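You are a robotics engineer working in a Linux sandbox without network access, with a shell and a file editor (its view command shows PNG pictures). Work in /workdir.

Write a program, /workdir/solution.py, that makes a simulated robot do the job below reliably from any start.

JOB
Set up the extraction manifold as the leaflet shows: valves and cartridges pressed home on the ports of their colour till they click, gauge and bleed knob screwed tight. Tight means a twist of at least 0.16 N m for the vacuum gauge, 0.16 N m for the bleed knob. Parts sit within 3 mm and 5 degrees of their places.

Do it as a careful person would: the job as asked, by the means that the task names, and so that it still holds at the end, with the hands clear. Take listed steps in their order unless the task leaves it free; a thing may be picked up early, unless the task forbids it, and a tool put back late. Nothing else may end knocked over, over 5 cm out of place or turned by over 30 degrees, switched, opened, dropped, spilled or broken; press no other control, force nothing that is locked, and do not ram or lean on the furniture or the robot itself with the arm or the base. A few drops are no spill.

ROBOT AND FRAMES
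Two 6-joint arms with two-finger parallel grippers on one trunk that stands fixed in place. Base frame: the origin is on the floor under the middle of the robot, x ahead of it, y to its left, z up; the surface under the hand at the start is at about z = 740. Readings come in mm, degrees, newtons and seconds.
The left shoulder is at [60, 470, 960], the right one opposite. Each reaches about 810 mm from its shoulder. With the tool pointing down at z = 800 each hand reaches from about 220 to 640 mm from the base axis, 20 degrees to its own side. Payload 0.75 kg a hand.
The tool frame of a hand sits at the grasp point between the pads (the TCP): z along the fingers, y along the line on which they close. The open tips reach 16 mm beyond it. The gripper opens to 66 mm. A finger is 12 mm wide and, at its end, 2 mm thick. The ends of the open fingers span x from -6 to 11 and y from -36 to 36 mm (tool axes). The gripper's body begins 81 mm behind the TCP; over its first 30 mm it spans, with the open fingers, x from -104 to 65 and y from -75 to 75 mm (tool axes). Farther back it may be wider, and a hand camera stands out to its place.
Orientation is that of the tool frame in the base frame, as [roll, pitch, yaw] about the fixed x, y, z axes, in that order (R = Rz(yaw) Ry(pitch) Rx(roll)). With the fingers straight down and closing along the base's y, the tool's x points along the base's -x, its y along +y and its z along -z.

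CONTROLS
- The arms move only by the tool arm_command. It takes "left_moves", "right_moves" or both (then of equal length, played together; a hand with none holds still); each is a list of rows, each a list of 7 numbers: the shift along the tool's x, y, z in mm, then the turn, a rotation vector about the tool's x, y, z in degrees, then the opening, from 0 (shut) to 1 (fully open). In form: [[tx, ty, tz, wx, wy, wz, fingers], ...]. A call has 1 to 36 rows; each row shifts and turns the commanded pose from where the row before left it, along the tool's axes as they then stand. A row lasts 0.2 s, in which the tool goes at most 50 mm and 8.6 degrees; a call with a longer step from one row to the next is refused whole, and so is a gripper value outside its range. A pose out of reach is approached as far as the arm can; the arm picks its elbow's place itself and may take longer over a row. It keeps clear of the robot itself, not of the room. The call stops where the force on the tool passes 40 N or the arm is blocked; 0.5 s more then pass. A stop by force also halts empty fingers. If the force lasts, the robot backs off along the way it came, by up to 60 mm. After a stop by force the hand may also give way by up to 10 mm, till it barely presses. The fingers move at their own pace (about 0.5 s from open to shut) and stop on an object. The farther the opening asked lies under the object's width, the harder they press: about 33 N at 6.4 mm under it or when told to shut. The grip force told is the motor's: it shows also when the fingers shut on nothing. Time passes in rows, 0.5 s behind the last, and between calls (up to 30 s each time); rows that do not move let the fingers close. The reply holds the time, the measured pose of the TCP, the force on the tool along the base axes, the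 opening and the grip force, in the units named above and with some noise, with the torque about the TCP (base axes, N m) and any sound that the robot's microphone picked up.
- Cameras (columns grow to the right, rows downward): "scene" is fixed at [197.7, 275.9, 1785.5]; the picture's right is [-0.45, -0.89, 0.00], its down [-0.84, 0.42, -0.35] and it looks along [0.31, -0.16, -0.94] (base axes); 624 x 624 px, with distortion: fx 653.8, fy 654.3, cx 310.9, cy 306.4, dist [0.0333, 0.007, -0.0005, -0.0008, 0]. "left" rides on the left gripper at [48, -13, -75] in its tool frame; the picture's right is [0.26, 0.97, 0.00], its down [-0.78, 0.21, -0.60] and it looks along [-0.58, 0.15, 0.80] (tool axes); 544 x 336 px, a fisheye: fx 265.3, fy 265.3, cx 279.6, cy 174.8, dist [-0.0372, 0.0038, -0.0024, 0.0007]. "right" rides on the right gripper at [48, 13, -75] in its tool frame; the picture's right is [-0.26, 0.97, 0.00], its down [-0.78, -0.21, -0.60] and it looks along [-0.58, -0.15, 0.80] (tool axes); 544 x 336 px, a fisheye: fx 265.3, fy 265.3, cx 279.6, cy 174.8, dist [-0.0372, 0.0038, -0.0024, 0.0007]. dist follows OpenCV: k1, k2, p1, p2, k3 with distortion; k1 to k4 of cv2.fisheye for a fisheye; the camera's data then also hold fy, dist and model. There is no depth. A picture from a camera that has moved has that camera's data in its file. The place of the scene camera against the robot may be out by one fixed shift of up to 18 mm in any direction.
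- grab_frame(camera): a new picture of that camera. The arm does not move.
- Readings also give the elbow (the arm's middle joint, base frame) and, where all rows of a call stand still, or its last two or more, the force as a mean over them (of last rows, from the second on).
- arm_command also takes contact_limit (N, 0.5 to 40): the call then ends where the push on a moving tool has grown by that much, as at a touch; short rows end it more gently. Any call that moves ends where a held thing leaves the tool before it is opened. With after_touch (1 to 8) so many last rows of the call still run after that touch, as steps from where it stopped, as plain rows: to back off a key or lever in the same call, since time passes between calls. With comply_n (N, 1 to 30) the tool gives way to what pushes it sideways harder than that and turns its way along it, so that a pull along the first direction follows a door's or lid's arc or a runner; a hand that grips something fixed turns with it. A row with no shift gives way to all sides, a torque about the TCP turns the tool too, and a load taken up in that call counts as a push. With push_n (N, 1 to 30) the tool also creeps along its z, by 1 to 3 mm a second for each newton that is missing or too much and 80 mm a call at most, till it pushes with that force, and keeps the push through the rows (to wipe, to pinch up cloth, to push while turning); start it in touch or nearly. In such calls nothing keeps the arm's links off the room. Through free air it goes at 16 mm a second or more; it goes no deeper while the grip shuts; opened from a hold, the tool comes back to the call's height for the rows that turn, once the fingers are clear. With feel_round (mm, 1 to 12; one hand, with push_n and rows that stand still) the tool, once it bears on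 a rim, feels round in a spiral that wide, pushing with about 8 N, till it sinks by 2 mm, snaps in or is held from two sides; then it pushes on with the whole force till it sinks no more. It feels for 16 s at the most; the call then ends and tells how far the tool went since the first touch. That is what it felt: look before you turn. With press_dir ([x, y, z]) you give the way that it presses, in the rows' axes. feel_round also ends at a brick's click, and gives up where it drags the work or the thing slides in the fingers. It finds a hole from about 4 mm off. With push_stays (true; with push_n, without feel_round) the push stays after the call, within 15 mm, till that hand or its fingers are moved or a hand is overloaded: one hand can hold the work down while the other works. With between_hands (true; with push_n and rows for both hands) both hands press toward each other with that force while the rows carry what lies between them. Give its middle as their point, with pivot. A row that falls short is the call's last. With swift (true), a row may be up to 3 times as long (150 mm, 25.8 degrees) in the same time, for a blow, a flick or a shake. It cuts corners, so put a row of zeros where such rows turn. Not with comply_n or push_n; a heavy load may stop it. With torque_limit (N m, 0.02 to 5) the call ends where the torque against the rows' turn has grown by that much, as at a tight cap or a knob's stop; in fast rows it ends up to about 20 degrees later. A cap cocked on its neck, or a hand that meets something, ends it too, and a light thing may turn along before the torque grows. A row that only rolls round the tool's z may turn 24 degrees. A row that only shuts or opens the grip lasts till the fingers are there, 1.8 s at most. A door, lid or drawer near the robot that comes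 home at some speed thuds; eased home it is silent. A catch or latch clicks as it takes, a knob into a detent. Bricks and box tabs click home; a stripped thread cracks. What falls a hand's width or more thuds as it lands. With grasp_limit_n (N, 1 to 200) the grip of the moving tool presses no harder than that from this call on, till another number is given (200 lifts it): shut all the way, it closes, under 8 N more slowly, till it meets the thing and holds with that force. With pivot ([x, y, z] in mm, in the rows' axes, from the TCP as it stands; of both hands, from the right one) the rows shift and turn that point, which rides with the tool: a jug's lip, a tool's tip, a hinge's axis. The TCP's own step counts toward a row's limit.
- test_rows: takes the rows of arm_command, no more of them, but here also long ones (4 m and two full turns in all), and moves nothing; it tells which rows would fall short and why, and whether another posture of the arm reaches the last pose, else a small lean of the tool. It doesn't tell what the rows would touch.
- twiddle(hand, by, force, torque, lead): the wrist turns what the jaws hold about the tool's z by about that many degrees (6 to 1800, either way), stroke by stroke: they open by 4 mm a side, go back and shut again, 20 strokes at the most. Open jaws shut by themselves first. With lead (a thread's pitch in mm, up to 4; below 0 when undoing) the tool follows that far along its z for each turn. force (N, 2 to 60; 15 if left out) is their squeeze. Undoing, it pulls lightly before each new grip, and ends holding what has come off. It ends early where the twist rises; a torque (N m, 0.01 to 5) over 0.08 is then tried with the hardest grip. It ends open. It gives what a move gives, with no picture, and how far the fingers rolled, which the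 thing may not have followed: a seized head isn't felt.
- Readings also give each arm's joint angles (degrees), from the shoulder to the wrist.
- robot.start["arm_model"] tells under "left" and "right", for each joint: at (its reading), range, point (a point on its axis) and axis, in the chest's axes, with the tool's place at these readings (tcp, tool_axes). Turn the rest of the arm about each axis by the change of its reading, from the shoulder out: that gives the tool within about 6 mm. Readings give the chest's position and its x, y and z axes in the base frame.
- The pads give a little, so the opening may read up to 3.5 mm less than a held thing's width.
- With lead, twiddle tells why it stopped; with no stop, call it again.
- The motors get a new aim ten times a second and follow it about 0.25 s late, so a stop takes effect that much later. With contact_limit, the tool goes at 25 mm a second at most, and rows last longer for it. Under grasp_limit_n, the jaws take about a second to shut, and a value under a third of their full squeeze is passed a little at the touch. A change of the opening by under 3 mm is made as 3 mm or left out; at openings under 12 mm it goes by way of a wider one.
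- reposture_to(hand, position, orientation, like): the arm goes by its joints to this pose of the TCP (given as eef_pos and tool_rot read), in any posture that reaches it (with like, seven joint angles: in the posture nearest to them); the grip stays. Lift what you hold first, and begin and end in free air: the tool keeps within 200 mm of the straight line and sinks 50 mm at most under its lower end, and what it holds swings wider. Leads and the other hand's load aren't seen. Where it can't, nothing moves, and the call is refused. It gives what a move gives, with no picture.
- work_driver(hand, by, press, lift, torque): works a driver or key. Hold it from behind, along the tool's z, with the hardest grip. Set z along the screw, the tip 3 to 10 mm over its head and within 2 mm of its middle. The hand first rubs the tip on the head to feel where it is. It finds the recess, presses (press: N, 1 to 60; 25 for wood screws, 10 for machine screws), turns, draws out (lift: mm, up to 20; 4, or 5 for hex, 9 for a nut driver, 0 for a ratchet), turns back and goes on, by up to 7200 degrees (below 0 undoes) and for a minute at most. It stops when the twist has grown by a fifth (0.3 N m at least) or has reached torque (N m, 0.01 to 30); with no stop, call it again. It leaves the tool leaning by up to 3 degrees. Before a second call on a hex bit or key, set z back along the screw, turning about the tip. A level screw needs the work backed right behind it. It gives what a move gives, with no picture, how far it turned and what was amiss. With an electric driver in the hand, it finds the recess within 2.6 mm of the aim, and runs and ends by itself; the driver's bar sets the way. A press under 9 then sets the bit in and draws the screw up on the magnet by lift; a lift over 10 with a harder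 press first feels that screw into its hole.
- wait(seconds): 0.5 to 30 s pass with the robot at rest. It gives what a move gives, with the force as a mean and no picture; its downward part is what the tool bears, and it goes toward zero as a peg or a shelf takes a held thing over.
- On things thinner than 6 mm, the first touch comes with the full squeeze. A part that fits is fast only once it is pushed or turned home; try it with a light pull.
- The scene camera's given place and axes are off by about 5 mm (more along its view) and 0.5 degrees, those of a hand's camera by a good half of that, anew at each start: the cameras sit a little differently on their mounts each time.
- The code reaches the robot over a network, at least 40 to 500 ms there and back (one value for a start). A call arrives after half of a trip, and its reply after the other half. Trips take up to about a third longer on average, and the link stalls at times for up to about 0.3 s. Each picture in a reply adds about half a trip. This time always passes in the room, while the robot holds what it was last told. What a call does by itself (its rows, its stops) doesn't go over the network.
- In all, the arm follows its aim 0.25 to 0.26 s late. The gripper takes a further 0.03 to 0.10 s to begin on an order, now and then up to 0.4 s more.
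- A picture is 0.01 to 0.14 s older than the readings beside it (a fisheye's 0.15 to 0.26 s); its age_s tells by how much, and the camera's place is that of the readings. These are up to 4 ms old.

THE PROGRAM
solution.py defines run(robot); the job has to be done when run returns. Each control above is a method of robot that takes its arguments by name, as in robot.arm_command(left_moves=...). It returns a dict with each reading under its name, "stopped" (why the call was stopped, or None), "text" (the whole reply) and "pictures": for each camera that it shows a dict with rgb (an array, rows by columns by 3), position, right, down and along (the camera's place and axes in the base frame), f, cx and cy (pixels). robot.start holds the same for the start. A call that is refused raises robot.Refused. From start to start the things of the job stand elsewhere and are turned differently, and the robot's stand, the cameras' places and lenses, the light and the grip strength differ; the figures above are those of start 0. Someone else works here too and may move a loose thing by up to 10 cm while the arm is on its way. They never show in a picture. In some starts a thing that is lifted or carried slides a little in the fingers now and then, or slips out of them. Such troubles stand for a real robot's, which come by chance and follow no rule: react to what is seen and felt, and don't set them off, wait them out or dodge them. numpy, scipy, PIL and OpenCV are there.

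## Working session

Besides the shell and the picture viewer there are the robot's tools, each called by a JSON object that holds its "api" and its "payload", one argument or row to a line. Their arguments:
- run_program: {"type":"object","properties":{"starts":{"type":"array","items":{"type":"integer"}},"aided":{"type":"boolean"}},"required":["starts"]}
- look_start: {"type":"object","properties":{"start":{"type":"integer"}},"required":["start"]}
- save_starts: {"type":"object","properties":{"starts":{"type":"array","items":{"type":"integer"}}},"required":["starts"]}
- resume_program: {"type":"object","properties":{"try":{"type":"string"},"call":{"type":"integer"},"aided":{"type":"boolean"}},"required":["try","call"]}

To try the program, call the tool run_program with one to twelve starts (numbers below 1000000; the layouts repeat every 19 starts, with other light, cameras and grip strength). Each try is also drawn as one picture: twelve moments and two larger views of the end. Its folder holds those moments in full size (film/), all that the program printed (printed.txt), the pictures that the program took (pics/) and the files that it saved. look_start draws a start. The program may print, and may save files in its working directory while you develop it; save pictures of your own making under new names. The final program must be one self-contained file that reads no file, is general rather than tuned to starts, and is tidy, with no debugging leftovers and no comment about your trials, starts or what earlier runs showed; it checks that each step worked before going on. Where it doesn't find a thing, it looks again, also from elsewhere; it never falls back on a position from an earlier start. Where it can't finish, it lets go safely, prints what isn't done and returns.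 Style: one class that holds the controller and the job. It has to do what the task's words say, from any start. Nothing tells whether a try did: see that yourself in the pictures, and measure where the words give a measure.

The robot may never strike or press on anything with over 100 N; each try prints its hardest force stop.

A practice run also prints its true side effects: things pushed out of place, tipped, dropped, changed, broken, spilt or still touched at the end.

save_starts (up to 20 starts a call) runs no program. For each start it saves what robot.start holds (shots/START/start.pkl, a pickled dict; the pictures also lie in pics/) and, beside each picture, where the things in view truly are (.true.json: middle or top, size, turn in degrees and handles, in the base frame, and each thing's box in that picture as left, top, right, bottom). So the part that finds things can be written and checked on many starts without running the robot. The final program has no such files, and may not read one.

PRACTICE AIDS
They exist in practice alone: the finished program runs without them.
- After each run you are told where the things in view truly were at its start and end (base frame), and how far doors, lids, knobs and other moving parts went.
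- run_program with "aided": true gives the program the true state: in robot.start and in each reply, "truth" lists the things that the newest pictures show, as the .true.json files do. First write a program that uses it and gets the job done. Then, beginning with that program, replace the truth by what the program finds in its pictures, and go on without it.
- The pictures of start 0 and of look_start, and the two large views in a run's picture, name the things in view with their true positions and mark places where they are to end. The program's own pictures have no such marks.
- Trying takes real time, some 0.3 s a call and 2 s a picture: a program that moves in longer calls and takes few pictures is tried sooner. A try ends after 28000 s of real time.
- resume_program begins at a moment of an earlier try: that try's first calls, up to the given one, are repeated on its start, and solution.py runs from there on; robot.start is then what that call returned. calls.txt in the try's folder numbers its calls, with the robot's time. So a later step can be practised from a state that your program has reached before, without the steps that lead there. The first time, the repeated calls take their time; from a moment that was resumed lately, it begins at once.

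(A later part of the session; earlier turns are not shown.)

```bash
cd /workdir && cat p_job.py
```

```text
    # ------------------------------------------------------------ finding things

    def survey(self):
        for hand in HANDS:
            self.park(hand)
            for opening in (FULL_GAP, 30):
                self.set_fingers(hand, opening)
                self.sight_fingers(hand)
        view = self.snap("scene")
        self.first_scene = view["image"]
        for name, hand in OWNERS.items():
            if not self.find([view], name, work_area(hand)) or name not in SLABS:
                self.seek(name)

    def leads(self, hand, name):
        """Spots at which a thing may be, the likeliest first, each with a stance from which to look."""
        last = [self.pose(name)[:3, 3]] if name in self.nodes else []
        yield from itertools.product(last, STANCES)
        self.park(hand)
        view = self.snap("scene")
        if any(self.find([view], name, spots, 0.3) for spots in (last, work_area(hand)) if spots):
            yield from itertools.product([self.pose(name)[:3, 3]], STANCES)
        yield from ((spot, stance) for stance in STANCES for spot in work_area(hand))

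    def peer(self, hand, spot, stance, height):
        """A picture of a spot, from so far to the side and so far back."""
        side, back = stance
        heading = self.bearing(hand, frame(spot))[0] + side
        place = carry(upright((*spot[:2], max(spot[2], TABLE)), heading), (-back, 0, height))
        self.travel(hand, tool_pose(place, heading, back / 6 - 5), opening=FULL_GAP)
        return self.snap(hand)

    def seek(self, name):
        """Looks for a thing until a hand's camera has seen it from near by; from all sides, if it may have toppled."""
        hand = OWNERS.get(name) or ("left" if self.pose(name)[1, 3] > 0 else "right")
        self.park(OTHER[hand])
        loose = name in self.known - set(SLABS)
        for spot, stance in self.leads(hand, name):
            view = self.peer(hand, spot, stance, 190 + height_of(self.shapes[name]))
            found = self.find([view], name, [spot], 0.3 if loose else 0.5)
            if found and loose:
                spot = self.pose(name)[:3, 3]
                found = self.find([self.peer(hand, spot, stance, 150) for stance in STANCES[::-1]], name, [spot])
            if found:
                self.known.add(name)
                return
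        raise Trouble(f"the {name} was not found")

    def look(self, hand, *names):
        """Measures things in a new picture of a hand's camera, the held one first. Gives those that were seen."""
        view, held, seen = self.snap(hand), self.held(hand), []
        if held:
            self.loosen(held, self.slip(held, 0.1, 0.15))
            if self.measure(view, held, leeway=self.slip(held, 2.0, 4.0)):
                seen.append(held)
        return seen + [name for name in names
                       if self.measure(view, name, 0.5 if is_toppled(self.pose(name)) else 0.6, leeway=2 * PLAY)]

    def expect(self, hand, *names):
        """Looks, and objects unless one of the things is where it should be."""
        if not set(names) & set(self.look(hand, *names)):
            self.lost.add(names[0])
            raise Trouble(f"the {names[0]} is not where it was")

    # ------------------------------------------------------------ planning a hold

    def places_without(self, name):
        return {other: self.pose(other) for other in self.things() if other != name}

    def room(self, goal, gaps, places):
        """The least distance from the hand, at each of its gaps, to the table and to the things at these places."""
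        points = hand_points(gaps)
        distances = [carry(goal, points)[:, 2].min() - TABLE]
        for name, pose in places.items():
            if np.linalg.norm((pose - goal)[:3, 3]) < 330:
                to_thing, model = inverse(pose) @ goal, self.shapes[name]
                distances += [distance_to(model, carry(to_thing, points)), distance_to(HOUSING, carry(inverse(to_thing), tips_of(model)))]
        return min(distances)

    def rate_hold(self, hand, goal, lift, gaps, places):
        """How good a pose is for a hold: by the room round the hand, and by how easily the arm takes it up."""
        stretch = max(self.stretch(hand, goal), self.stretch(hand, shifted(goal, UP * lift)))
        bend = min(self.bend(hand, backed_off(goal, height)) for height in (0, 60, 120))
        askew, leeway = abs(self.bearing(hand, goal)[1]), np.degrees(self.slopes(hand, goal)[0]) - LOWEST
        if stretch > REACH or bend < 11 or askew > 135 or leeway < -1 or goal[2, 2] > -0.4:
            return -100.0
        room = self.room(goal, gaps, places)
        strain = 0.02 * askew + 0.08 * max(stretch - EASY_REACH, 0) + 0.25 * max(22 - bend, 0) + 1.5 * max(5 - leeway, 0)
        return min(room, 7) - 2 * max(1 - room, 0) - strain

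    def plan(self, hand, name, mouth, depth):
        """Picks the hold with most room and least lean for taking a thing into a socket; a shallower one where it is cramped."""
        kind, source, target = kind_of(name), self.pose(name), shifted(mouth, -depth * UP)
        places = self.places_without(name)
        swing = (-WRING, 0, WRING) if self.is_plugged(name) else (0,)
        options = []
        for higher in range(0, kind["higher"] + 1, 5):
            hold = {**kind, "at": kind["at"] + higher, "spare": kind["spare"] - 0.3 * higher, "near": 2.4 * higher * (name == "lid")}
            gaps = hold["width"], hold["width"] + hold["spare"]
            for lean in range(kind["lean"], 62, 4):
                @functools.cache
                def taking(heading):
                    failed = any(abs(wrap(heading - barred)) < 12 for barred in self.barred.get(name, ()))
                    return min(self.rate_hold(hand, source @ holding(hold, heading - yaw_of(source) + more, lean),
                                              0 if more else 20, gaps, places) for more in swing) - 12 * failed

                @functools.cache
                def leaving(heading):
                    return self.rate_hold(hand, frame(target[:3, 3]) @ holding(hold, heading, lean),
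                                          depth + hold["hover"], gaps, places)

                if name == "lid":
                    pairs = [(yaw_of(source) + side, yaw_of(target) + side) for side in (90, -90)]
                elif name == "rack":
                    pairs = [(heading + wrap(yaw_of(source) - yaw_of(target), 180), heading) for heading in range(-70, 71, 5)]
                else:
                    ahead = range(-85, 86, 5)
                    pairs = [(max(range(-180, 180, 5) if is_toppled(source) else ahead, key=taking), max(ahead, key=leaving))]
                options += [{**hold, "lean": lean, "from": first - yaw_of(source), "to": second, "ease": taking(first),
                             "score": taking(first) + leaving(second) - 0.08 * lean - 0.3 * higher} for first, second in pairs]
            best = max(options, key=lambda option: option["score"])
            if best["ease"] > 2:
                break
        if best["score"] < -25:
            self.lost.add(self.marks(name)[0])
            raise Trouble(f"the {name} is out of reach")
        return best

    def arc(self, hand, name):
        """The lean and the two headings between which the hand has room to turn a thing on its stud."""
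        kind, places = kind_of(name), self.places_without(name)
        point = carry(self.pose("tank"), (*STUDS[name][:2], BLOCK_TOP + kind["at"]))
        options = []
        for lean in range(20, 45, 4):
            for first in range(0, 90, 5):
                last = first
                while last < first + 95 and self.has_room(hand, point, last, lean, kind["width"] + 7, places):
                    last += 5
                options.append((last - first - 0.3 * lean, lean, first, last - 5))
        return max(options)[1:]

    def has_room(self, hand, point, heading, lean, gap, places):
        goal = pinch_pose(point, heading, lean)
        return self.stretch(hand, goal) < EASY_REACH + 15 and self.bend(hand, goal) > 15 and self.room(goal, (gap,), places) > 2.5

    # ------------------------------------------------------------ picking up and putting down

    def is_plugged(self, name):
        return self.marks(name)[0] == "lid" and name != "lid"

    def marks(self, name):
        """What to measure in order to know where a thing is."""
        parent = self.nodes[name]["parent"]
        if parent in ("stand", "tray"):
            return [parent]
        if parent == "lid" or parent and "valve" in parent:
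            return ["lid", name]
        return [name] if parent is None or name == "lid" else ["tank", name]

    def pick(self, hand, name, hold):
        """Takes a thing and notes where it would be put back: on a parent, at a pose, with marks to measure."""
        marks, plugged = self.marks(name), self.is_plugged(name)

        def goal():
            return self.pose(name) @ holding(hold, hold["from"], hold["lean"])

        above = carry(self.pose(name), tips_of(self.shapes[name]))[:, 2].max() - carry(goal(), PINCH)[2] + 14
        self.travel(hand, backed_off(goal(), above + 70), opening=FULL_GAP)
        self.expect(hand, *marks)
        self.glide(hand, self.drawn_in(hand, backed_off(goal(), above + 25)), pace=15)
        self.expect(hand, *marks)
        self.glide(hand, self.drawn_in(hand, backed_off(goal(), above), REACH + 8), pace=15, opening=hold["width"] + hold["spare"])
        self.expect(hand, *marks)
        self.glide(hand, goal(), pace=8)
        self.look(hand, *marks)
        if np.linalg.norm(self.settle(hand, goal(), within=1.0, tries=3)) > 7:
            self.barred.setdefault(name, []).append(hold["from"] + yaw_of(self.pose(name)))
            raise Trouble(f"the hand does not get to the {name}")
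        self.trim(hand, goal(), within=0.6, tries=4)
        self.set_fingers(hand, 0, grasp_limit_n=200)
        if abs(self.gap(hand) - hold["width"] + 1.2) > 3:
            self.lost.add(marks[0])
            raise Trouble(f"the {name} is not in the fingers")
        mouth = shifted(self.pose(name), UP * hold["entry"])
        self.holds[hand] = {**hold, "home": (self.nodes[name]["parent"], self.nodes[name]["local"], marks)}
        self.hand_to(name, hand, doubt([0.5, 0.5, 0.3], [0.5, 0.5, 1.5]))
        self.look(hand)
        if plugged:
            self.wring_out(hand, mouth)
        self.rise(hand, 20)
        self.look(hand)

    def wring_out(self, hand, mouth):
        """Draws a part out of a port by turning it to and fro; a plain pull would lift the lid."""
        start, angle = self.pose(hand), 0
        for attempt in range(4):
            poses = []
            for turn_to in (WRING, -WRING, WRING, -WRING, 0):
                poses += [twisted(start, np.r_[0, 0, 7 + attempt, 0, 0, np.radians(between)], mouth[:3, 3])
                          for between in np.linspace(angle, turn_to, 2 + abs(turn_to - angle) // 7)[1:]]
                angle = turn_to
            self.follow(hand, poses)
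            self.loosen("lid", PLAY)
            if self.pose(self.held(hand))[2, 3] > mouth[2, 3] + 2 and self.measure(self.snap(hand), "lid", 0.72):
                return
        raise Trouble(f"the {self.held(hand)} does not come out of its port")

    def fetch(self, hand, name, base, mouth, depth):
        """Takes a thing in hand, so held that it can go that deep into a socket of a base thing."""
        if self.held(hand) != name:
            self.park(OTHER[hand])
            for _ in range(4 if kind_of(name)["stands"] else 1):
                if is_toppled(self.pose(name)):
                    self.stand_up(hand, name)
            hold = self.plan(hand, name, self.pose(base) @ frame(mouth), depth)
            if base == "tank":
                self.rehearse(hand, hold, mouth)
            self.pick(hand, name, hold)

    def bare_spot(self, hand, name):
        """The place on a hand's side of the table that is farthest from the other things."""
        def room(spot):
            return min(distance_to(self.shapes[other], carry(inverse(pose), [spot])) for other, pose in self.places_without(name).items())

        return max((np.array([x, SIDE[hand] * y, TABLE]) for x in range(380, 630, 40) for y in range(100, 340, 40)), key=room)

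    def stand_up(self, hand, name):
        """Takes a toppled thing to a bare spot. If it can't be stood there at once, it is laid with its top toward the arm."""
        kind, source, spot, places = kind_of(name), self.pose(name), self.bare_spot(hand, name), self.places_without(name)
        gaps, back = (kind["width"], kind["width"] + kind["spare"]), unit(self.arms[hand]["chain"]["shoulder"] - spot)
        rests = [tilted(self.shapes[name], tilt) for tilt in RESTS.get(name, (90,))] + [np.eye(4)] * kind["stands"]
        targets = [upright(spot, yaw) @ rest @ spun(side) for rest in rests for yaw in range(0, 360, 15) for side in (90, -90)]

        def ease(pose, lean):
            return self.rate_hold(hand, pose @ holding(kind, 0, lean), 20, gaps, places)

        options = []
        for lean in range(-180, 180, 6):
            taking, side = max((ease(source @ spun(side), lean), side) for side in range(0, 360, 10))
            for target in targets if taking > CRAMPED else ():
                leaving, gain = ease(target, lean), 10 * (back + UP) @ target[:3, 2] if is_toppled(target) else 40
                options += [(taking + leaving + gain, side, lean, target)] * int(leaving > CRAMPED)
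        if not options:
            self.lost.add(name)
            raise Trouble(f"the {name} lies out of reach")
        _, side, lean, target = max(options, key=lambda option: option[0])
        self.pick(hand, name, {**kind, "from": side, "lean": lean, "to": self.bearing(hand, target)[0]})
        goal = target @ inverse(self.nodes[name]["local"] @ spun(side))
        self.travel(hand, backed_off(goal, 50))
        self.glide(hand, shifted(goal, 8 * UP), shifted(goal, -2 * UP), pace=6)
        self.let_go(hand, None)
        self.seek(name)

    def rehearse(self, hand, hold, mouth):
        """Measures the tank with the empty hand from where the held thing will hide it."""
        for back, rise in ((70, 40), (35, 0), (0, 0)):
            point = carry(self.pose("tank"), mouth) + UP * (hold["at"] + hold["hover"] + rise)
            goal = pinch_pose(point, hold["to"], hold["lean"])
            self.travel(hand, shifted(goal, -back * unit(goal[:3, 2] * [1, 1, 0])), opening=FULL_GAP)
            (self.expect if rise else self.look)(hand, "tank")

    def goal_for(self, hand, base, at):
        """The tool's pose at which the held thing is at a place on a base; a round thing is turned to suit the hold."""
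        name, target = self.held(hand), self.pose(base) @ frame(at)
        back = inverse(self.nodes[name]["local"])
        off = self.holds[hand]["to"] - heading_of(target @ back)
        return target @ spun({"lid": 0, "rack": 180 * np.rint(off / 180)}.get(name, off)) @ back

    def place_on(self, name, base):
        return carry(inverse(self.pose(base)), self.pose(name)[:3, 3])

    def set_in(self, hand, base, mouth, marks):
        """Brings the held thing over a socket and sinks it in lightly, as deep as it needs to be guided."""
        name, hold = self.held(hand), self.holds[hand]

        def goal(height, aside=(0, 0, 0)):
            return shifted(self.goal_for(hand, base, mouth), UP * height + aside)

        def height():
            return self.place_on(name, base)[2] - mouth[2]

        clear = max(TABLE + RIM + 12 - carry(self.pose(base), mouth)[2], 0) if "rack" in marks else 0
        self.travel(hand, backed_off(goal(hold["hover"] + clear), 60))
        self.look(hand, *marks)
        for hover in sorted({hold["hover"] + clear, hold["hover"]}, reverse=True):
            self.glide(hand, self.drawn_in(hand, goal(hover), REACH + 8), pace=12)
            self.look(hand, *marks)
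        for ahead, across in ((0, 0), (-1, 0), (1, 0), (0, 1), (0, -1), (-2, 0), (2, 0), (-3, 0), (3, 0)):
            aside = carry(spun(hold["to"]), (1.2 * ahead, 1.2 * across, 0))
            self.glide(hand, goal(5, aside), pace=4)
            self.look(hand, *marks)
            foot = self.nodes[name]["local"][:3, 3]
            self.creep(hand, foot, carry(goal(2, aside), foot) - carry(self.pose(hand), foot))
            self.trim(hand, goal(2, aside), foot, within=0.45)
            for _ in range(5):
                before = height()
                by = (carry(goal(0, aside), foot) - carry(self.pose(hand), foot)) * (0.7 if before > 0 else 0.3)
                self.creep(hand, foot, np.append(by[:2], -2.5 if before > 0.5 else -4.0))
                if height() < -hold["entry"] or before - height() < 0.4 and before < 1.5:
                    break
            for push in range(3, hold["push"] + 1, 2):
                if height() > -hold["entry"]:
                    self.press(hand, self.goal_for(hand, base, self.place_on(name, base) - 0.5 * UP), push)
            self.look(hand, *marks)
            if height() < -0.75 * hold["entry"] and np.linalg.norm((self.place_on(name, base) - mouth)[:2]) < 6:
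                return
        raise Trouble(f"the {name} does not go into its place")

    def lower(self, hand, base, seat):
        """Lets the held thing down its guide until it rests on its seat."""
        name = self.held(hand)
        for height in (40, 12, 3, -3):
            if self.place_on(name, base)[2] > seat[2] + height + 2:
                aim = np.append(self.place_on(name, base)[:2] + np.array(seat[:2]), 2 * seat[2] + 2 * height) / 2
                self.glide(hand, self.goal_for(hand, base, aim), pace=6)

    def let_go(self, hand, base):
        name, hold = self.held(hand), self.holds[hand]
        self.press(hand, self.pose(hand), 0)
        self.hand_to(name, base, doubt(0.8, 1.5))
        self.loosen("lid" if self.is_plugged(name) else base or name, PLAY)
        self.set_fingers(hand, hold["width"] + hold["spare"])
        self.withdraw(hand, slant=self.is_plugged(name))

    def withdraw(self, hand, slant=False):
        start = self.pose(hand)
        self.glide(hand, self.drawn_in(hand, shifted(start, -55 * start[:3, 2] if slant else 45 * UP)), pace=8)
        self.glide(hand, self.drawn_in(hand, backed_off(start, 100)), opening=FULL_GAP)

    def put_back(self, hand):
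        """Returns the held thing to where it was taken from; if that fails, the next call finds it a bare spot."""
        name, hold = self.held(hand), self.holds[hand]
        base, local, marks = hold["home"]
        self.add("home", base, upright(local[:3, 3], yaw_of(local)), doubt(0.1, 0.1))
        hold["to"] = hold["from"] + yaw_of(self.pose("home"))
        if base:
            hold["home"] = None, upright(self.bare_spot(hand, name), yaw_of(self.pose("home"))), []
            self.set_in(hand, "home", UP * GUIDES.get(base, TIP), [mark for mark in marks if mark != name])
        else:
            self.travel(hand, backed_off(self.goal_for(hand, "home", (0, 0, 0)), 70))
        self.lower(hand, "home", np.zeros(3))
        self.let_go(hand, base)

    def spot(self, hand, name, marks, fall=0.0):
        """Measures a thing that was put down, from other sides too if it is not seen at once. It may have stuck in its fall."""
        heading = heading_of(self.pose(hand))
        for side in (0, 25, -25):
            if side:
                top = carry(self.pose(name), UP * height_of(self.shapes[name]))
                self.travel(hand, backed_off(pinch_pose(top, heading + side, 28), 100))
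            view = self.snap(hand)
            for mark in marks:
                self.measure(view, mark, leeway=2 * PLAY)
            if self.measure(view, name, 0.55, leeway=doubt([2.0, 2.0, max(2.0, fall / 2)], 2.0)):
                return True
        return False

    def check(self, hand, name, base, seat, marks):
        """Objects unless a thing that was let go over its seat is seen to stand upright on it."""
        local = self.nodes[name]["local"]
        self.add(name, base, upright(seat, 180 * np.rint(yaw_of(local) / 180)), doubt([1.2, 1.2, 0.3], [0.5, 0.5, 0.8]))
        if not self.spot(hand, name, marks, local[2, 3] - seat[2]):
            self.unsure.append(f"the {name} could not be seen in its place")
        local = self.nodes[name]["local"]
        miss = local[:3, 3] - seat
        if np.linalg.norm(miss[:2]) > 5 or miss[2] > 3 or np.linalg.norm(local[:2, 2]) > np.radians(6):
            raise Trouble(f"the {name} does not sit right")

    # ------------------------------------------------------------ the leaflet's steps

    def put(self, name, base, seat, depth):
        """Stands a thing on a seat that lies so deep in its guide."""
        hand, mouth, marks = "left", seat + depth * UP, ["tank", base][:1 + (base != "tank")]
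        self.fetch(hand, name, base, mouth, depth)
        self.set_in(hand, base, mouth, marks)
        self.lower(hand, base, seat)
        self.let_go(hand, base)
        self.check(hand, name, base, seat, marks)

    def screw(self, name):
        """Sets the knob or gauge on its stud and turns it, stroke by stroke, till it stands against the slipping pads."""
        hand, kind, mouth = "right", kind_of(name), np.append(STUDS[name][:2], THREAD_TOP)
        if self.nodes[name]["parent"] != "tank":
            self.fetch(hand, name, "tank", mouth, kind["entry"])
            self.set_in(hand, "tank", mouth, ["tank"])
            self.press(hand, self.pose(hand), 0)
            self.hand_to(name, "tank", doubt([0.5, 0.5, 1.5], 1.0))
        lean, last, first = self.arc(hand, name)
        gap, origin = kind["width"] + 7, self.pose(name)[:3, 3]

        def at(heading):
            """Aims a little toward where the stud was at first, so that the strokes don't walk the tank away."""
            place = self.pose(name)[:3, 3]
            return pinch_pose(place + ((origin - place) * [0.5, 0.5, 0]).clip(-2, 2) + UP * kind["at"], heading, lean)

        def sweep(a, b):
            return [at(heading) for heading in np.linspace(a, b, 2 + int(abs(b - a) / 7.4))[1:]]

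        def stroke(squeeze, span):
            """Goes back open and turns forward. Gives the twist that the arm feels at the end."""
            back = sweep(heading_of(self.pose(hand)), last + span)
            stopped = self.follow(hand, [gap, *back, None, 0, *sweep(last + span, last)], relax=False, grasp_limit_n=squeeze)
            return [] if stopped else [self.now[hand + "_wrist_torque"][2]]

        def height():
            self.loosen("tank", doubt([0.4, 0.4, 0], [0, 0, 0.25]))
            self.loosen(name, doubt([0.1, 0.1, 0.8], 0.2))
            if not any(name in self.look(hand, "tank", name) for _ in range(2)):
                self.clear(hand)
                if not self.spot(hand, name, ["tank"]):
                    self.lose(name)
                raise Trouble(f"the {name} is not seen on its stud")
            return self.place_on(name, "tank")[2] - THREAD_FOOT

        self.set_fingers(hand, gap)
        if np.linalg.norm(carry(self.pose(hand), PINCH) - carry(at(last), PINCH)) > 30:
            self.travel(hand, backed_off(at(last), 70))
            self.expect(hand, "tank")
            self.glide(hand, at(last), pace=8)
        self.follow(hand, sweep(heading_of(self.pose(hand)), first))
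        left, running = height(), []
        for _ in range(int(950 / (first - last))):
            before = left
            running += sum((stroke(12, first - last) for _ in range(4)), [])
            left = height()
            print(name, round(left, 1), np.round(running[-4:], 2).tolist(), self.true(name))  # DEV
            if before < 1.2:
                break
        if left > 2.5:
            raise Trouble(f"the {name} does not run down its thread")
        twists = []
        for count in range(1, 25):
            twists += stroke(SQUEEZE[name], min(first - last, 40))
            if len(twists) > 2 and np.median(twists[-3:]) - np.median(running[:10]) > TIGHT:
                break
            if count % 4 == 0:
                height()
        else:
            self.unsure.append(f"the {name} could not be felt to be tight")
        print(name, "firm", np.round(twists - np.median(running[:10]), 2).tolist(), self.true(name))  # DEV
        self.set_fingers(hand, gap)
        self.loosen("tank", PLAY)
        self.withdraw(hand)
        self.look(hand, "tank")

    def plug(self, name):
        """Presses a valve or cartridge home; one that the right hand can't take there, it leaves in the blue port for the left."""
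        colour, part = name.split()

        def socket(colour):
            return ("lid", np.array([PORTS[colour], 0, LID_TOP])) if part == "valve" else (colour + " valve", VALVE_TOP * UP)

        hand = "left" if PORTS[colour] < 0 else "right"
        if hand == "left" and self.held(hand) != name and not self.is_plugged(name):
            base, mouth = socket("blue")
            self.fetch("right", name, base, mouth, TIP)
            self.holds["right"]["entry"] *= 2 if part == "valve" else 1  # a loose valve would tip out of the port's mouth
            self.set_in("right", base, mouth, ["lid"])
            self.let_go("right", base)
            self.spot("right", name, ["lid"])
        base, mouth = socket(colour)
        self.fetch(hand, name, base, mouth, TIP)
        clicks = self.clicks
        self.set_in(hand, base, mouth, ["lid"])
        for _ in range(2):
            foot, aside = self.place_on(name, base), np.zeros(3)
            for push in range(11, 38, 3):
                if self.clicks > clicks:
                    break
                goal = self.goal_for(hand, base, (*foot[:2], self.place_on(name, base)[2] - 1))
                self.press(hand, goal, push, aside)
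                aside = (aside + 0.6 * (carry(goal, PINCH) - carry(self.pose(hand), PINCH)) * [1, 1, 0]).clip(-2, 2)
                print("push", push, self.now[hand + "_contact_force"], self.place_on(name, base) - mouth, aside)  # DEV
            self.press(hand, self.pose(hand), 0)
            self.look(hand, "lid")
            if self.clicks > clicks:
                self.trim(hand, self.goal_for(hand, base, mouth - TIP * UP), within=0.8, tries=3)  # the click may leave it leaning
                self.let_go(hand, base)
                self.add(name, base, frame(mouth - TIP * UP), doubt(0.2, 0.3))
                return
            self.glide(hand, self.goal_for(hand, base, (*mouth[:2], self.place_on(name, base)[2] + 2)), pace=4)
        self.let_go(hand, base)
        self.spot(hand, name, ["lid"])
        raise Trouble(f"the {name} did not click")

    def steps(self):
        """What the leaflet asks for, in its order: a description and how to do it."""
        steps = [("rack into the tank", self.put, "rack", "tank", FLOOR * UP, RIM - FLOOR)]
        for number, x in enumerate(sorted(PORTS.values(), reverse=True)):
            steps.append((f"vial {number + 1} into the rack", self.put_vial, f"vial {number + 1}", x))
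        steps += [(f"{name} screwed tight", self.screw, name) for name in ("knob", "gauge")]
        steps.append(("lid onto the tank", self.put, "lid", "tank", (RIM - LID_LIP) * UP, LID_LIP))
        return steps + [(f"{colour} {part} pressed home", self.plug, f"{colour} {part}")
                        for part in ("valve", "cartridge") for colour in ("yellow", "red", "green", "blue")]

    def put_vial(self, name, x):
        along = np.sign((inverse(self.pose("tank")) @ self.pose("rack"))[0, 0])
        self.put(name, "rack", np.array([x * along, 0, HOLE_FLOOR]), RACK_TOP - 1.5 - HOLE_FLOOR)

    def clear(self, hand):
        """Takes a hand up from whatever it is at."""
        if self.pose(hand)[2, 3] < TABLE + 240:
            if not self.held(hand):
                self.set_fingers(hand, min(self.gap(hand) + 8, FULL_GAP))
            self.glide(hand, self.drawn_in(hand, shifted(self.pose(hand), 60 * UP)), pace=8)

    def recover(self, afresh):
        """After trouble: takes the hands clear, looks for what is missing, and for a fresh start puts back what they hold."""
        for hand in HANDS:
            self.clear(hand)
        for name in sorted(self.lost):
            self.seek(name)
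            self.lost.remove(name)
        for hand in HANDS:
            if afresh and self.held(hand):
                self.put_back(hand)

    def attempt(self, action, *arguments):
        """Does a step, with several tries. Tells whether it worked."""
        for count in range(TRIES):
            try:
                if count:
                    self.recover(afresh=count % 2 == 0)
                action(*arguments)
                return True
            except (Trouble, self.robot.Refused) as trouble:
                print(f"Trouble: {trouble}.")
        return False

    def leave(self):
        """Puts back what is still held and takes the hands away."""
        self.lost.clear()
        for hand in HANDS:
            self.clear(hand)
            if self.held(hand):
                self.put_back(hand)
            self.park(hand)
        for _ in range(3):  # a part that leans after its click takes a while to right itself
            self.robot.wait(seconds=30)

    def work(self):
        steps = [("finding the parts", self.survey), *self.steps()]
        while steps and self.attempt(*steps[0][1:]):
            print(f"Done: {steps.pop(0)[0]}.")
        self.attempt(self.leave)
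        for remark in self.unsure:
            print(f"Not confirmed: {remark}.")
        print("Not done: " + "; ".join(step[0] for step in steps) + "." if steps else "The manifold is set up.")
```

```bash
cd /workdir && cat p_things.py p_core.py p_run.py
```

```text
# ---------------------------------------------------------------- the kit (origin in the middle of each foot, z up)

HUES = {"red": (1, -0.55, -0.45), "yellow": (0.55, 0.35, -0.9), "green": (-0.9, 0.85, 0.05), "blue": (-0.7, -0.25, 0.95)}
ON_WHITE = {"red": (-0.3, -1, -1), "yellow": (-0.1, -0.35, -1), "green": (-1, -0.5, -0.85), "blue": (-1, -0.7, -0.15)}
BRASS, AMBER = HUES["yellow"], (0.6, -0.6, -1)
PORTS = {"red": -75.0, "yellow": -35.0, "green": 35.0, "blue": 75.0}
ROW = (-69.0, -23.0, 23.0, 69.0)
FLOOR, RIM, BLOCK_TOP, THREAD_FOOT, STUD_TOP, THREAD_TOP = 11.0, 104.0, 47.3, 49.5, 58.0, 60.0
LID_TOP, LID_LIP, RACK_TOP, HOLE_FLOOR, VALVE_TOP, TIP = 19.0, 6.0, 30.0, 5.0, 31.0, 10.0
GUIDES = {"stand": 11.7, "tray": 8.6, "rack": 23.5}  # how deep their holes are
STUDS = {"knob": (143.5, -33.3, 3.55), "gauge": (143.5, 33.0, 4.4)}


def inside_out(edges):
    """The same edges with the tone on their other side."""
    return edges * np.repeat([1, 1, -1, 1, 1, 1], 3)


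def under(z, radius, tone, side=0):
    """A circle as it shows from below."""
    edges = circle(0, 0, -z, radius, tone, side, 32)
    edges[:, 12:15] = UP if side > 0 else edges[:, 12:15]
    return edges * np.r_[np.tile([1, 1, -1], 5), 1, 1, 1]


def dark_slab(x0, x1, y0, y1, top):
    sides = (x0, x1, y0, y1)
    return shape([oblong(*sides, top, DARK, -1), oblong(*sides, 0, DARK, 1), oblong(*sides, top, LIGHT, 1),
                  posts(*sides, 0, top, DARK)], boxes=[(*sides, 0, top)])


def tank_shape():
    outer, inner, block = (-108, 108, -48.2, 48.2), (-100, 100, -40.2, 40.2), (108, 166.8, -49.6, 49.6)
    edges = [oblong(*outer, RIM, DARK, -1), oblong(*outer, RIM - 1.9, DARK, 1), oblong(*inner, RIM, LIGHT, 1),
             oblong(*inner, RIM - 1.9, LIGHT, -1), oblong(*block, BLOCK_TOP, DARK, -1), oblong(*block, 0, DARK, 1),
             posts(*block, 0, BLOCK_TOP, DARK)]
    for x, y, radius in STUDS.values():
        edges += [circle(x, y, STUD_TOP, radius, BRASS, -1, 14), circle(x, y, BLOCK_TOP, radius, BRASS, 1, 14)]
    studs = [(*stud, BLOCK_TOP, STUD_TOP) for stud in STUDS.values()]
    glass = [(-108, -100, -48, 48, 0, RIM), (100, 108, -48, 48, 0, RIM), (-108, 108, -48, -40, 0, RIM),
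             (-108, 108, 40, 48, 0, RIM)]
    seal = [(*wall[:4], RIM - 1.9, RIM) for wall in glass]
    return shape(edges, [(*stud, BRASS) for stud in studs], [(*block, 0, BLOCK_TOP)] + seal, studs, glass)


def rack_shape():
    edges = [oblong(-98, 98, -38, 38, RACK_TOP, LIGHT)] + [circle(x, 0, RACK_TOP - 1.5, 11.6, DARK) for x in PORTS.values()]
    return shape(edges, (), [(-98, 98, -38, 38, 0, RACK_TOP - 1.5)], [(0, 0, 5.5, RACK_TOP, 82), (0, 0, 8.5, 64, 82)])


def lid_shape():
    handle = (-6.8, 6.8, -24.5, 24.5)
    edges = [oblong(-111, 111, -51, 51, LID_TOP, LIGHT), oblong(*handle, 40.3, DARK, -1),
             oblong(*handle, LID_TOP, DARK, 1), posts(*handle, LID_TOP, 40.3, DARK)]
    for colour, x in PORTS.items():
        edges += [circle(x, 0, LID_TOP, 13.25, ON_WHITE[colour]), inside_out(circle(x, 0, LID_TOP, 4.1, ON_WHITE[colour], 0, 10))]
    return shape(edges, boxes=[(*handle, LID_TOP, 40), (-111, 111, -51, 51, 8, LID_TOP)])


def vial_shape():
    edges = [circle(0, 0, 72, 10.7, AMBER, -1, 60), circle(0, 0, 72, 9.1, DARK, 1, 60), circle(0, 0, 58.3, 10.9, DARK, 1, 60),
             circle(0, 0, 45.8, 10.9, LIGHT, 1, 60), circle(0, 0, 0, 10.7, AMBER, 1)]
    return shape(edges, [(0, 0, 10.8, 1, 45.8, AMBER)], drums=[(0, 0, 11, 0, 72)])


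def valve_shape(colour):
    hue = HUES[colour]
    edges = [circle(0, 0, 31, 8.3, hue, -1, 32), circle(0, 0, 31, 8.3, LIGHT, 1, 32), circle(0, 0, 30.3, 2.5, DARK, 0, 8),
             circle(0, 0, 10.1, 8.38, hue, 1, 32), under(10.1, 8.3, hue, -1), under(31, 8.3, hue, 1)]
    return shape(edges, [(0, 0, 8.38, 10.1, 31, hue)], drums=[(0, 0, 8.4, 10, 31)])


def cartridge_shape(colour):
    hue = HUES[colour]
    edges = [circle(0, 0, 75, 10.55, LIGHT), circle(0, 0, 75, 5.9, DARK, 0, 16), circle(0, 0, 33.2, 8.03, hue, 1, 32),
             inside_out(circle(0, 0, 63.9, 8.03, hue, 1, 32))]
    return shape(edges, [(0, 0, 8.03, 33.2, 63.9, hue)], drums=[(0, 0, 8.0, 10, 75), (0, 0, 10.5, 73, 75)])


def gauge_shape():
    dial, skirt = circle(0, 0, 33, 19.45, LIGHT, 0, 48), circle(0, 0, 14.45, 22, EITHER, 1, 48)
    dial[:, 12:15] = unit(dial[:, :3] * [1, 1, 0]) + 0.3 * UP  # its far side is the silhouette, unless seen from above
    skirt[:, 12:15] += UP  # from below, a chamfer shows in its place
    edges = [dial, skirt, circle(0, 0, 33, 19.6, EITHER, -1, 32), circle(0, 0, 33, 1.9, DARK, 0, 10),
             under(14.2, 20.6, EITHER), under(31.5, 21.8, EITHER, 1), under(0, 9.3, BRASS, -1), under(14, 9.3, BRASS, 1)]
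    walls = [(0, 0, 22, 15, 30, EITHER), (0, 0, 9.3, 1, 14, BRASS)]
    return shape(edges, walls, drums=[(0, 0, 22, 14.5, 33), (0, 0, 9.3, 0.3, 14)])


def knob_shape():
    foot = circle(0, 0, 0, 12.6, BRASS, 1, 32)
    foot[:, 12:15] = UP
    edges = [circle(0, 0, 19, 12.6, BRASS, -1, 32), foot,
             under(0, 12.6, BRASS, -1), under(19, 12.6, BRASS, 1), under(0, 4.9, DARK)]
    return shape(edges, [(0, 0, 12.8, 0, 19, BRASS)], drums=[(0, 0, 13, 0, 19)])


def kit():
    """Every thing's shape, and for those packed in a holder, the holder and the place in it."""
    things = {"tank": tank_shape(), "rack": rack_shape(), "lid": lid_shape(), "gauge": gauge_shape(), "knob": knob_shape(),
              "stand": dark_slab(-95.3, 95.3, -20.8, 20.8, 17.7), "tray": dark_slab(-90, 90, -47.2, 47.2, 17.6)}
    packed = {}
    for number, (x, valve, cartridge) in enumerate(zip(ROW, ("yellow", "blue", "red", "green"), ("green", "red", "blue", "yellow"))):
        for name, model, holder, at in ((f"vial {number + 1}", vial_shape(), "stand", (x, 0, 6)),
                                        (f"{valve} valve", valve_shape(valve), "tray", (x, -25, 9)),
                                        (f"{cartridge} cartridge", cartridge_shape(cartridge), "tray", (x, 25, 9))):
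            things[name], packed[name] = model, (holder, at)
    return things, packed


RESTS = {"gauge": (50, 90, 180), "knob": (90, 180)}  # tilts at which they lie by themselves; other round things lie flat
LEANS = (28, 70, 112, 135, 158)  # tilts at which a thing may be propped up


def tilted(model, tilt):
    """The pose in which a round thing touches the table at that tilt."""
    axes = turn([np.radians(tilt), 0, 0])
    return frame(-UP * (model["edges"][:, :3] @ axes[2]).min(), axes)


def sway_at(tilt):
    """By how many degrees a thing's true tilt may differ from one that was tried."""
    return 8.0 if tilt in LEANS else 0.5


def postures(name, model, tilts):
    """Each tilt with the thing's pose at it, and the yaws that tell its looks apart."""
    yaws = range(-180, 180 if name in ("tank", "tray", "lid") else 0, 5) if name in SLABS else [0]
    return [(tilt, tilted(model, tilt) if tilt else np.eye(4), range(0, 360, 15) if tilt % 180 else yaws) for tilt in tilts]


def is_toppled(pose):
    return pose[2, 2] < 0.9


SLABS = ("tank", "rack", "stand", "lid", "tray")
OWNERS = {"tank": "left", "rack": "left", "stand": "left", "lid": "left", "tray": "right", "gauge": "right", "knob": "right"}
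# How each kind of thing is handled. at, width: where it is pinched. higher: how much higher that may be. lean: the
# hand's least. spare: extra opening on the way in and out. hover: where it waits over its socket's mouth.
# entry: how deep it goes to stand, under that push. stands: whether it does so on the bare table.
FIELDS = ("at", "higher", "width", "weight", "lean", "spare", "hover", "entry", "push", "stands")
KINDS = {kind: dict(zip(FIELDS, values)) for kind, values in {
    "rack": (73, 5, 16.0, 2.5, 16, 12, 13, 5.0, 3, True),
    "vial": (64, 5, 22.0, 0.2, 16, 10, 14, 4.0, 3, True),
    "knob": (12, 10, 26.0, 0.1, 16, 10, 14, 4.0, 5, True),
    "gauge": (23, 10, 44.0, 0.6, 16, 9, 14, 4.5, 5, True),
    "lid": (31, 5, 13.5, 4.3, 16, 12, 14, 4.5, 5, True),
    "valve": (24, 5, 16.8, 0.0, 20, 16, 12, 2.8, 9, False),
    "cartridge": (30, 10, 16.0, 0.1, 20, 16, 12, 2.3, 9, False)}.items()}


def kind_of(name):
    return next(KINDS[word] for word in name.split() if word in KINDS)


# ---------------------------------------------------------------- searching for a thing

def cover_of(view, model, one):
    """The share of a fitted thing's edges that was found, of all that would show with nothing in the way."""
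    return one["count"] / len(visible_edges(model, carry(inverse(one["pose"]), view["pose"][:3, 3])))


def candidates(view, model, spots, pitch, stances):
    """Fits for a thing that stands or lies on the level of the spots, round any of them; the best first."""
    eye, level, steps, finds = view["pose"][:3, 3], spots[0][2], np.arange(-110, 111, pitch), []
    places = sorted({(*(np.rint(spot[:2] / pitch) * pitch + (x, y)), level) for spot in spots for x in steps for y in steps})
    for tilt, rest, yaws in stances:
        guesses = [upright(place, yaw) @ rest for place in places for yaw in yaws]
        for _, guess, shift in search(view, model, guesses, 0.8 * pitch * view["f"][0] / (eye[2] - level))[:12]:
            one = fit(view, model, guess, doubt([60, 60, 8], [sway_at(tilt), sway_at(tilt), 6]), guess, shift)
            if one and (one["hue"] > 0.33 or len(stances) == 1):
                at = (one["pose"] @ inverse(rest))[:3, 3]
                pose = upright(eye + (at - eye) * (level - eye[2]) / (at[2] - eye[2]), yaw_of(one["pose"])) @ rest
                finds.append({**one, "cover": cover_of(view, model, one), "pose": pose, "tilt": tilt})
    return sorted(finds, key=merit, reverse=True)


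def best_in_all(views, model, finds):
    """The candidate that the views bear out best together, with the figures of its second best fit."""
    pool, results = [], []
    for ranked in finds:
        fresh = len(pool)
        for one in ranked:
            if len(pool) < fresh + 8 and not any(
                    one["tilt"] == other["tilt"] and np.abs((one["pose"] - other["pose"])[:3, 2:] * [25, 1]).max() < 5 for other in pool):
                pool.append(one)
    for one in pool:
        prior = doubt([2.5, 2.5, 1.0], [sway_at(one["tilt"]) / 2, sway_at(one["tilt"]) / 2, 4])
        fits = [(view, locate(view, model, one["pose"], prior)) for view in views]
        fits = sorted(({**own, "cover": cover_of(view, model, own)} for view, own in fits if own), key=merit)
        if len(fits) > 1:
            score = sum(max(merit(own), 0) * own["share"] for own in fits) * (0.85 if one["tilt"] in LEANS else 1)
            results.append((score, {**fits[-2], "pose": one["pose"], "tilt": one["tilt"]}))
    best_in_all.results = results  # DEV
    return max(results, key=lambda result: result[0], default=(0, None))[1]


# ---------------------------------------------------------------- the controller and the job

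HANDS = ("left", "right")
SIDE = {"left": 1, "right": -1}
OTHER = {"left": "right", "right": "left"}
REACH, EASY_REACH, STRONG_REACH = 586.0, 552.0, 535.0  # from shoulder to wrist
LOWEST = 9.0  # degrees that the upper arm still rises at the shoulder's stop
GIVE = np.array([0, 0.23, 0.15, 0.4, 0.4, 0])  # degrees that a joint yields to 1 N m
TIGHT = 0.16  # N m
SQUEEZE = {"knob": 200, "gauge": 25}  # grips at which the pads slip at about twice that twist
CRAMPED = -18  # the worst rating of a hold that is still tried
TRIES = 5
STANCES = ((0, 120), (50, 120), (0, 0), (-50, 120))  # for a look at a spot: degrees to the side, mm back
WRING = 25  # degrees to each side by which a part is turned out of a port
PLAY = doubt([1.0, 1.0, 0.05], [0.03, 0.03, 0.4])  # how far a touch may jog a thing that stands


def work_area(hand):
    """Spots that cover the table within a hand's reach, the likeliest first."""
    return [np.array([x, SIDE[hand] * y, TABLE]) for y in (260, 60, 460) for x in (550, 400, 700)]


class Trouble(Exception):
    """A step did not go as planned."""


class ManifoldJob:
    """Keeps one estimate of arms, cameras and things, moves the arms by it and does the leaflet's steps."""

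    def __init__(self, robot):
        self.robot, self.now = robot, robot.start
        self.shapes, self.packed = kit()
        self.nodes, self.spread, self.arms = {}, np.zeros((0, 0)), {}
        self.holds, self.barred, self.lost, self.unsure, self.clicks = {}, {}, set(), [], 0
        self.first_scene, self.known = None, set()
        chest = frame(self.now["chest position"], square_up(np.transpose(self.now["chest axes"])))
        for hand in HANDS:
            chain = make_chain(self.now["arm_model"][hand], chest)
            read = self.read_pose(hand)
            given = inverse(read) @ make_view(self.now["pictures"][hand])["pose"]
            self.arms[hand] = {"chain": chain, "joints": chain["at"], "seen at": chain["at"], "given": given,
                               "command": shifted(read, 5 * UP), "bias": np.zeros(6), "opening": 1.0, "offsets": np.zeros(6),
                               "sums": 0.1 * np.eye(3, 4), "slot": self.new_slot(np.diag(np.radians([0.9, 0.7, 0.9, 2.3, 2, 2.3]) ** 2))}
            about = lever(frame(chain["shoulder"]), np.eye(4))
            self.add(hand + " base", None, np.eye(4), about @ doubt(2.5, 0.3) @ about.T)
            self.add(hand, hand + " base", np.eye(4), doubt(0.8, 0.25))
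            self.add(hand + " camera", hand, given, doubt(3.2, 0.3))
        self.add("scene camera", None, make_view(self.now["pictures"]["scene"])["pose"], doubt(10, 0.5))
        self.take_in(self.now)

    # ------------------------------------------------------------ the estimate: a tree of poses with one covariance

    def new_slot(self, spread):
        size = len(self.spread)
        self.spread = np.pad(self.spread, (0, 6))
        self.spread[size:, size:] = spread
        return slice(size, size + 6)

    def add(self, name, parent, local, spread):
        """Puts a thing at a pose on its parent, forgetting what was known about it."""
        slot = self.nodes[name]["slot"] if name in self.nodes else self.new_slot(spread)
        self.spread[slot], self.spread[:, slot] = 0, 0
        self.spread[slot, slot] = spread
        self.nodes[name] = {"parent": parent, "local": local, "slot": slot}

    def loosen(self, name, spread):
        slot = self.nodes[name]["slot"]
        self.spread[slot, slot] += spread

    def trace(self, name):
        """A node's pose, and its twist for each error in the estimate."""
        if name is None:
            return np.eye(4), np.zeros((6, len(self.spread)))
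        node = self.nodes[name]
        pose, rates = self.trace(node["parent"])
        if name in self.arms:
            arm = self.arms[name]
            link, joint_rates = forward(arm["chain"], arm["joints"] + arm["offsets"])
            rates = lever(pose, pose @ link) @ rates
            rates[:, arm["slot"]] += spin(pose) @ joint_rates
            pose = pose @ link
        rates = lever(pose, pose @ node["local"]) @ rates
        pose = pose @ node["local"]
        rates[:, node["slot"]] += spin(pose)
        return pose, rates

    def pose(self, name):
        return self.trace(name)[0]

    def relation(self, name, other):
        """Both poses, and the twist of the first against the other for each error in the estimate."""
        (pose, rates), (base, base_rates) = self.trace(name), self.trace(other)
        return pose, base, rates - lever(base, pose) @ base_rates

    def hand_to(self, name, parent, spread):
        """From now on the thing rides with another parent."""
        pose, base, link = self.relation(name, parent)
        node, change = self.nodes[name], np.eye(len(self.spread))
        change[node["slot"]] = spin(pose).T @ link
        self.spread = change @ self.spread @ change.T
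        node["parent"], node["local"] = parent, inverse(base) @ pose
        self.loosen(name, spread)

    def lose(self, name):
        self.hand_to(name, None, doubt(30, 10))
        self.lost.add(name)

    def correct(self, change):
        for node in self.nodes.values():
            node["local"] = nudged(node["local"], change[node["slot"]])
        for arm in self.arms.values():
            arm["offsets"] = arm["offsets"] + change[arm["slot"]]

    def children(self, parent):
        return [name for name, node in self.nodes.items() if node["parent"] == parent and name in self.shapes]

    def things(self):
        return [name for name in self.nodes if name in self.shapes]

    def held(self, hand):
        return next(iter(self.children(hand)), None)

    def is_laden(self, hand):
        return bool(self.held(hand)) and kind_of(self.held(hand))["weight"] > 3

    # ------------------------------------------------------------ looking

    def tool_at(self, hand, view):
        """The tool's reading at a picture's moment. The camera's given place has a fixed shift, learnt as the hand turns."""
        arm, read = self.arms[hand], self.read_pose(hand)
        tool = view["pose"] @ inverse(arm["given"])
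        rates = np.eye(3) - read[:3, :3] @ arm["chain"]["tool"][:3, :3].T
        arm["sums"] = arm["sums"] + rates.T @ np.c_[rates, view["pose"][:3, 3] - carry(read, arm["given"][:3, 3])]
        return shifted(tool, -rates @ np.linalg.solve(arm["sums"][:, :3], arm["sums"][:, 3]))

    def snap(self, camera):
        """A new picture, with the fingers masked and the arm's joints brought up to its moment."""
        view = make_view(self.robot.grab_frame(camera=camera)["pictures"][camera])
        view["camera"] = camera + " camera"
        if camera in self.arms:
            arm, slot = self.arms[camera], self.nodes[camera]["slot"]
            arm["joints"] = backward(arm["chain"], self.tool_at(camera, view), arm["joints"])
            keep = 0.97 * np.exp(-np.linalg.norm(arm["joints"] - arm["seen at"]) / np.radians(60))
            arm["seen at"] = arm["joints"]
            self.nodes[camera]["local"] = blend(np.eye(4), self.nodes[camera]["local"], keep)
            self.spread[slot] *= keep
            self.spread[:, slot] *= keep
            self.loosen(camera, (1 - keep ** 2) * doubt(0.8, 0.25))
            view["pose"] = self.pose(view["camera"])
            view["free"] = view["lens"] = lit_area(view["rgb"])
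            to_camera = inverse(self.nodes[view["camera"]]["local"])
            for side, piece in itertools.product((1, -1), FINGER):
                blank_out(view, carry(to_camera, finger_points(hull_points(piece, 20), side, self.gap(camera))))
                blank_out(view, carry(to_camera, finger_points(piece, side, self.gap(camera))))
        return view

    def outline(self, view, name):
        """The edges of a thing, and of what is packed in it, that nothing hides from the view's camera."""
        inside = [child for child in self.children(name) if name in ("stand", "tray")]
        model = joined(self.shapes[name], [(self.shapes[child], self.nodes[child]["local"][:3, 3]) for child in inside])
        pose, eye = self.pose(name), self.pose(view["camera"])[:3, 3]
        table = visible_edges(model, carry(inverse(pose), eye))
        for other in self.things():
            if other != name and other not in inside:
                back = inverse(self.pose(other))
                table = table[~hidden(self.shapes[other], carry(back, eye), carry(back @ pose, table[:, :3]))]
        return shape([table])

    def measure(self, view, name, least=0.6, model=None, leeway=None):
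        """Fits a thing's outline in a view and, if enough of it is found, corrects the estimate.

        The leeway is how far it may have moved unnoticed; it is granted if that fits clearly better."""
        model = model or self.outline(view, name)
        pose, view["pose"], link = self.relation(name, view["camera"])
        prior = link @ self.spread @ link.T + (doubt(0.08, 0.04) if view["fisheye"] else doubt(1.0, 0.2))
        found = locate(view, model, pose, prior)
        if leeway is not None and (found is None or found["share"] < 0.97 or found["surprise"] > 15):
            wide = prior + spin(pose) @ leeway @ spin(pose).T
            moved = locate(view, model, pose, wide)
            if moved and moved["share"] >= least and (found is None or merit(moved, 1.0) > 1.1 * merit(found, 1.0) + 3):
                self.loosen(name, leeway)
                found, prior = moved, wide
        if found is None or found["share"] < least or found["count"] < 14 or found["surprise"] > 45:
            return False
        gain = self.spread @ link.T @ np.linalg.inv(prior)
        seen = inverse(view["pose"]) @ found["pose"]
        for _ in range(3 if view["fisheye"] else 1):
            self.correct(gain @ gap_between(self.pose(name), self.pose(view["camera"]) @ seen))
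        self.spread -= gain @ (prior - found["doubt"]) @ gain.T
        self.spread = (self.spread + self.spread.T) / 2
        return True

    def slip(self, name, shift, turn_degrees):
        """The doubt of a held thing that may have slid and pivoted between the pads."""
        local = self.nodes[name]["local"]
        closing = np.array([0.0, 1.0, 0.0])
        pads = frame(PINCH, square_up(np.stack([np.cross(closing, local[:3, 2]), closing, local[:3, 2]], 1)))
        rates = spin(local).T @ lever(pads, local) @ spin(pads)
        return rates @ doubt(shift * np.array([0.4, 0.1, 1]), turn_degrees * np.array([0.5, 1, 0.5])) @ rates.T

    def sight_fingers(self, hand):
        """Finds where the hand's camera truly sits, from the fingers in its picture."""
        view = self.snap(hand)
        view["free"] = view["lens"]
        return self.measure(view, hand, 0.8, finger_outline(self.gap(hand)))

    def clear_view(self, view, name, spot):
        """A view to search in: a hand's is made plumb; for a small thing, what can't show it is masked."""
        flat = plumb_view(view, spot) if view["fisheye"] else dict(view)
        if name not in SLABS:
            if name in self.known and not view["fisheye"]:
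                flat["free"] = changes(self.first_scene, view["image"])
            for other in set(self.things()) - self.lost - {name, *map(self.held, HANDS)}:
                for corners in solid_corners(self.shapes[other]):
                    blank_out(flat, carry(inverse(flat["pose"]) @ self.pose(other), corners))
        return flat

    def find(self, views, name, spots, least=0.5):
        """Searches pictures for a thing round each of the spots. A small one may have toppled since it was seen."""
        views[-1]["pose"] = self.pose(views[-1]["camera"])
        root = "tank" if self.nodes.get(name, {}).get("parent") else name
        spots = [np.append(spot[:2], TABLE if root == name else self.pose(name)[2, 3]) for spot in spots]
        model = joined(self.shapes[name], [(self.shapes[part], at) for part, (holder, at) in self.packed.items()
                                           if holder == name and self.nodes.get(part, {"parent": name})["parent"] == name])
        tilts = (0, *RESTS.get(name, (90,)), *LEANS) if name in self.known - set(SLABS) else (0,)
        flats = [self.clear_view(view, name, spots[0]) for view in views]
        finds = [candidates(flat, model, spots, 55 if views[0]["fisheye"] else 110, postures(name, model, tilts)) for flat in flats]
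        self.finds = finds  # DEV
        found = best_fit(finds[0]) if len(views) == 1 else best_in_all(flats, model, finds)
        if found: print("FIND", name, len(views), round(found["share"], 2), found["count"], round(found["hue"], 2), round(found["cover"], 2), found["tilt"])  # DEV
        if found is None or found["share"] < 0.58 or found["cover"] < least:
            return False
        pose = found["pose"] if root == name else found["pose"] @ inverse(self.pose(name)) @ self.pose(root)
        sway = sway_at(found["tilt"])
        loose = doubt([20, 20, 0.3 * sway], [sway + 1, sway + 1, 12]) if found["tilt"] else doubt([20, 20, 0.3], [0.1, 0.1, 4])
        self.add(root, None, pose, spin(pose).T @ loose @ spin(pose))
        for part, (holder, at) in self.packed.items():
            if holder == name and part not in self.nodes:
                self.add(part, name, frame(at), doubt([0.3, 0.3, 0.1], 0.4))
        return self.measure(views[-1], name, 0.5) or len(views) > 1

    # ------------------------------------------------------------ readings

    def read_pose(self, hand):
        return frame(self.now[hand + "_eef_pos"], Rotation.from_euler("xyz", self.now[hand + "_tool_rot"], degrees=True).as_matrix())

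    def gap(self, hand):
        return self.now[hand + "_finger_gap"]

    def take_in(self, reply):
        self.now = reply
        self.clicks += "heard: snap" in reply.get("text", "")
        for hand, arm in self.arms.items():
            arm["joints"] = backward(arm["chain"], self.read_pose(hand), np.radians(reply[hand + "_joint angles"])[arm["chain"]["real"]])


def run(robot):
    ManifoldJob(robot).work()
```

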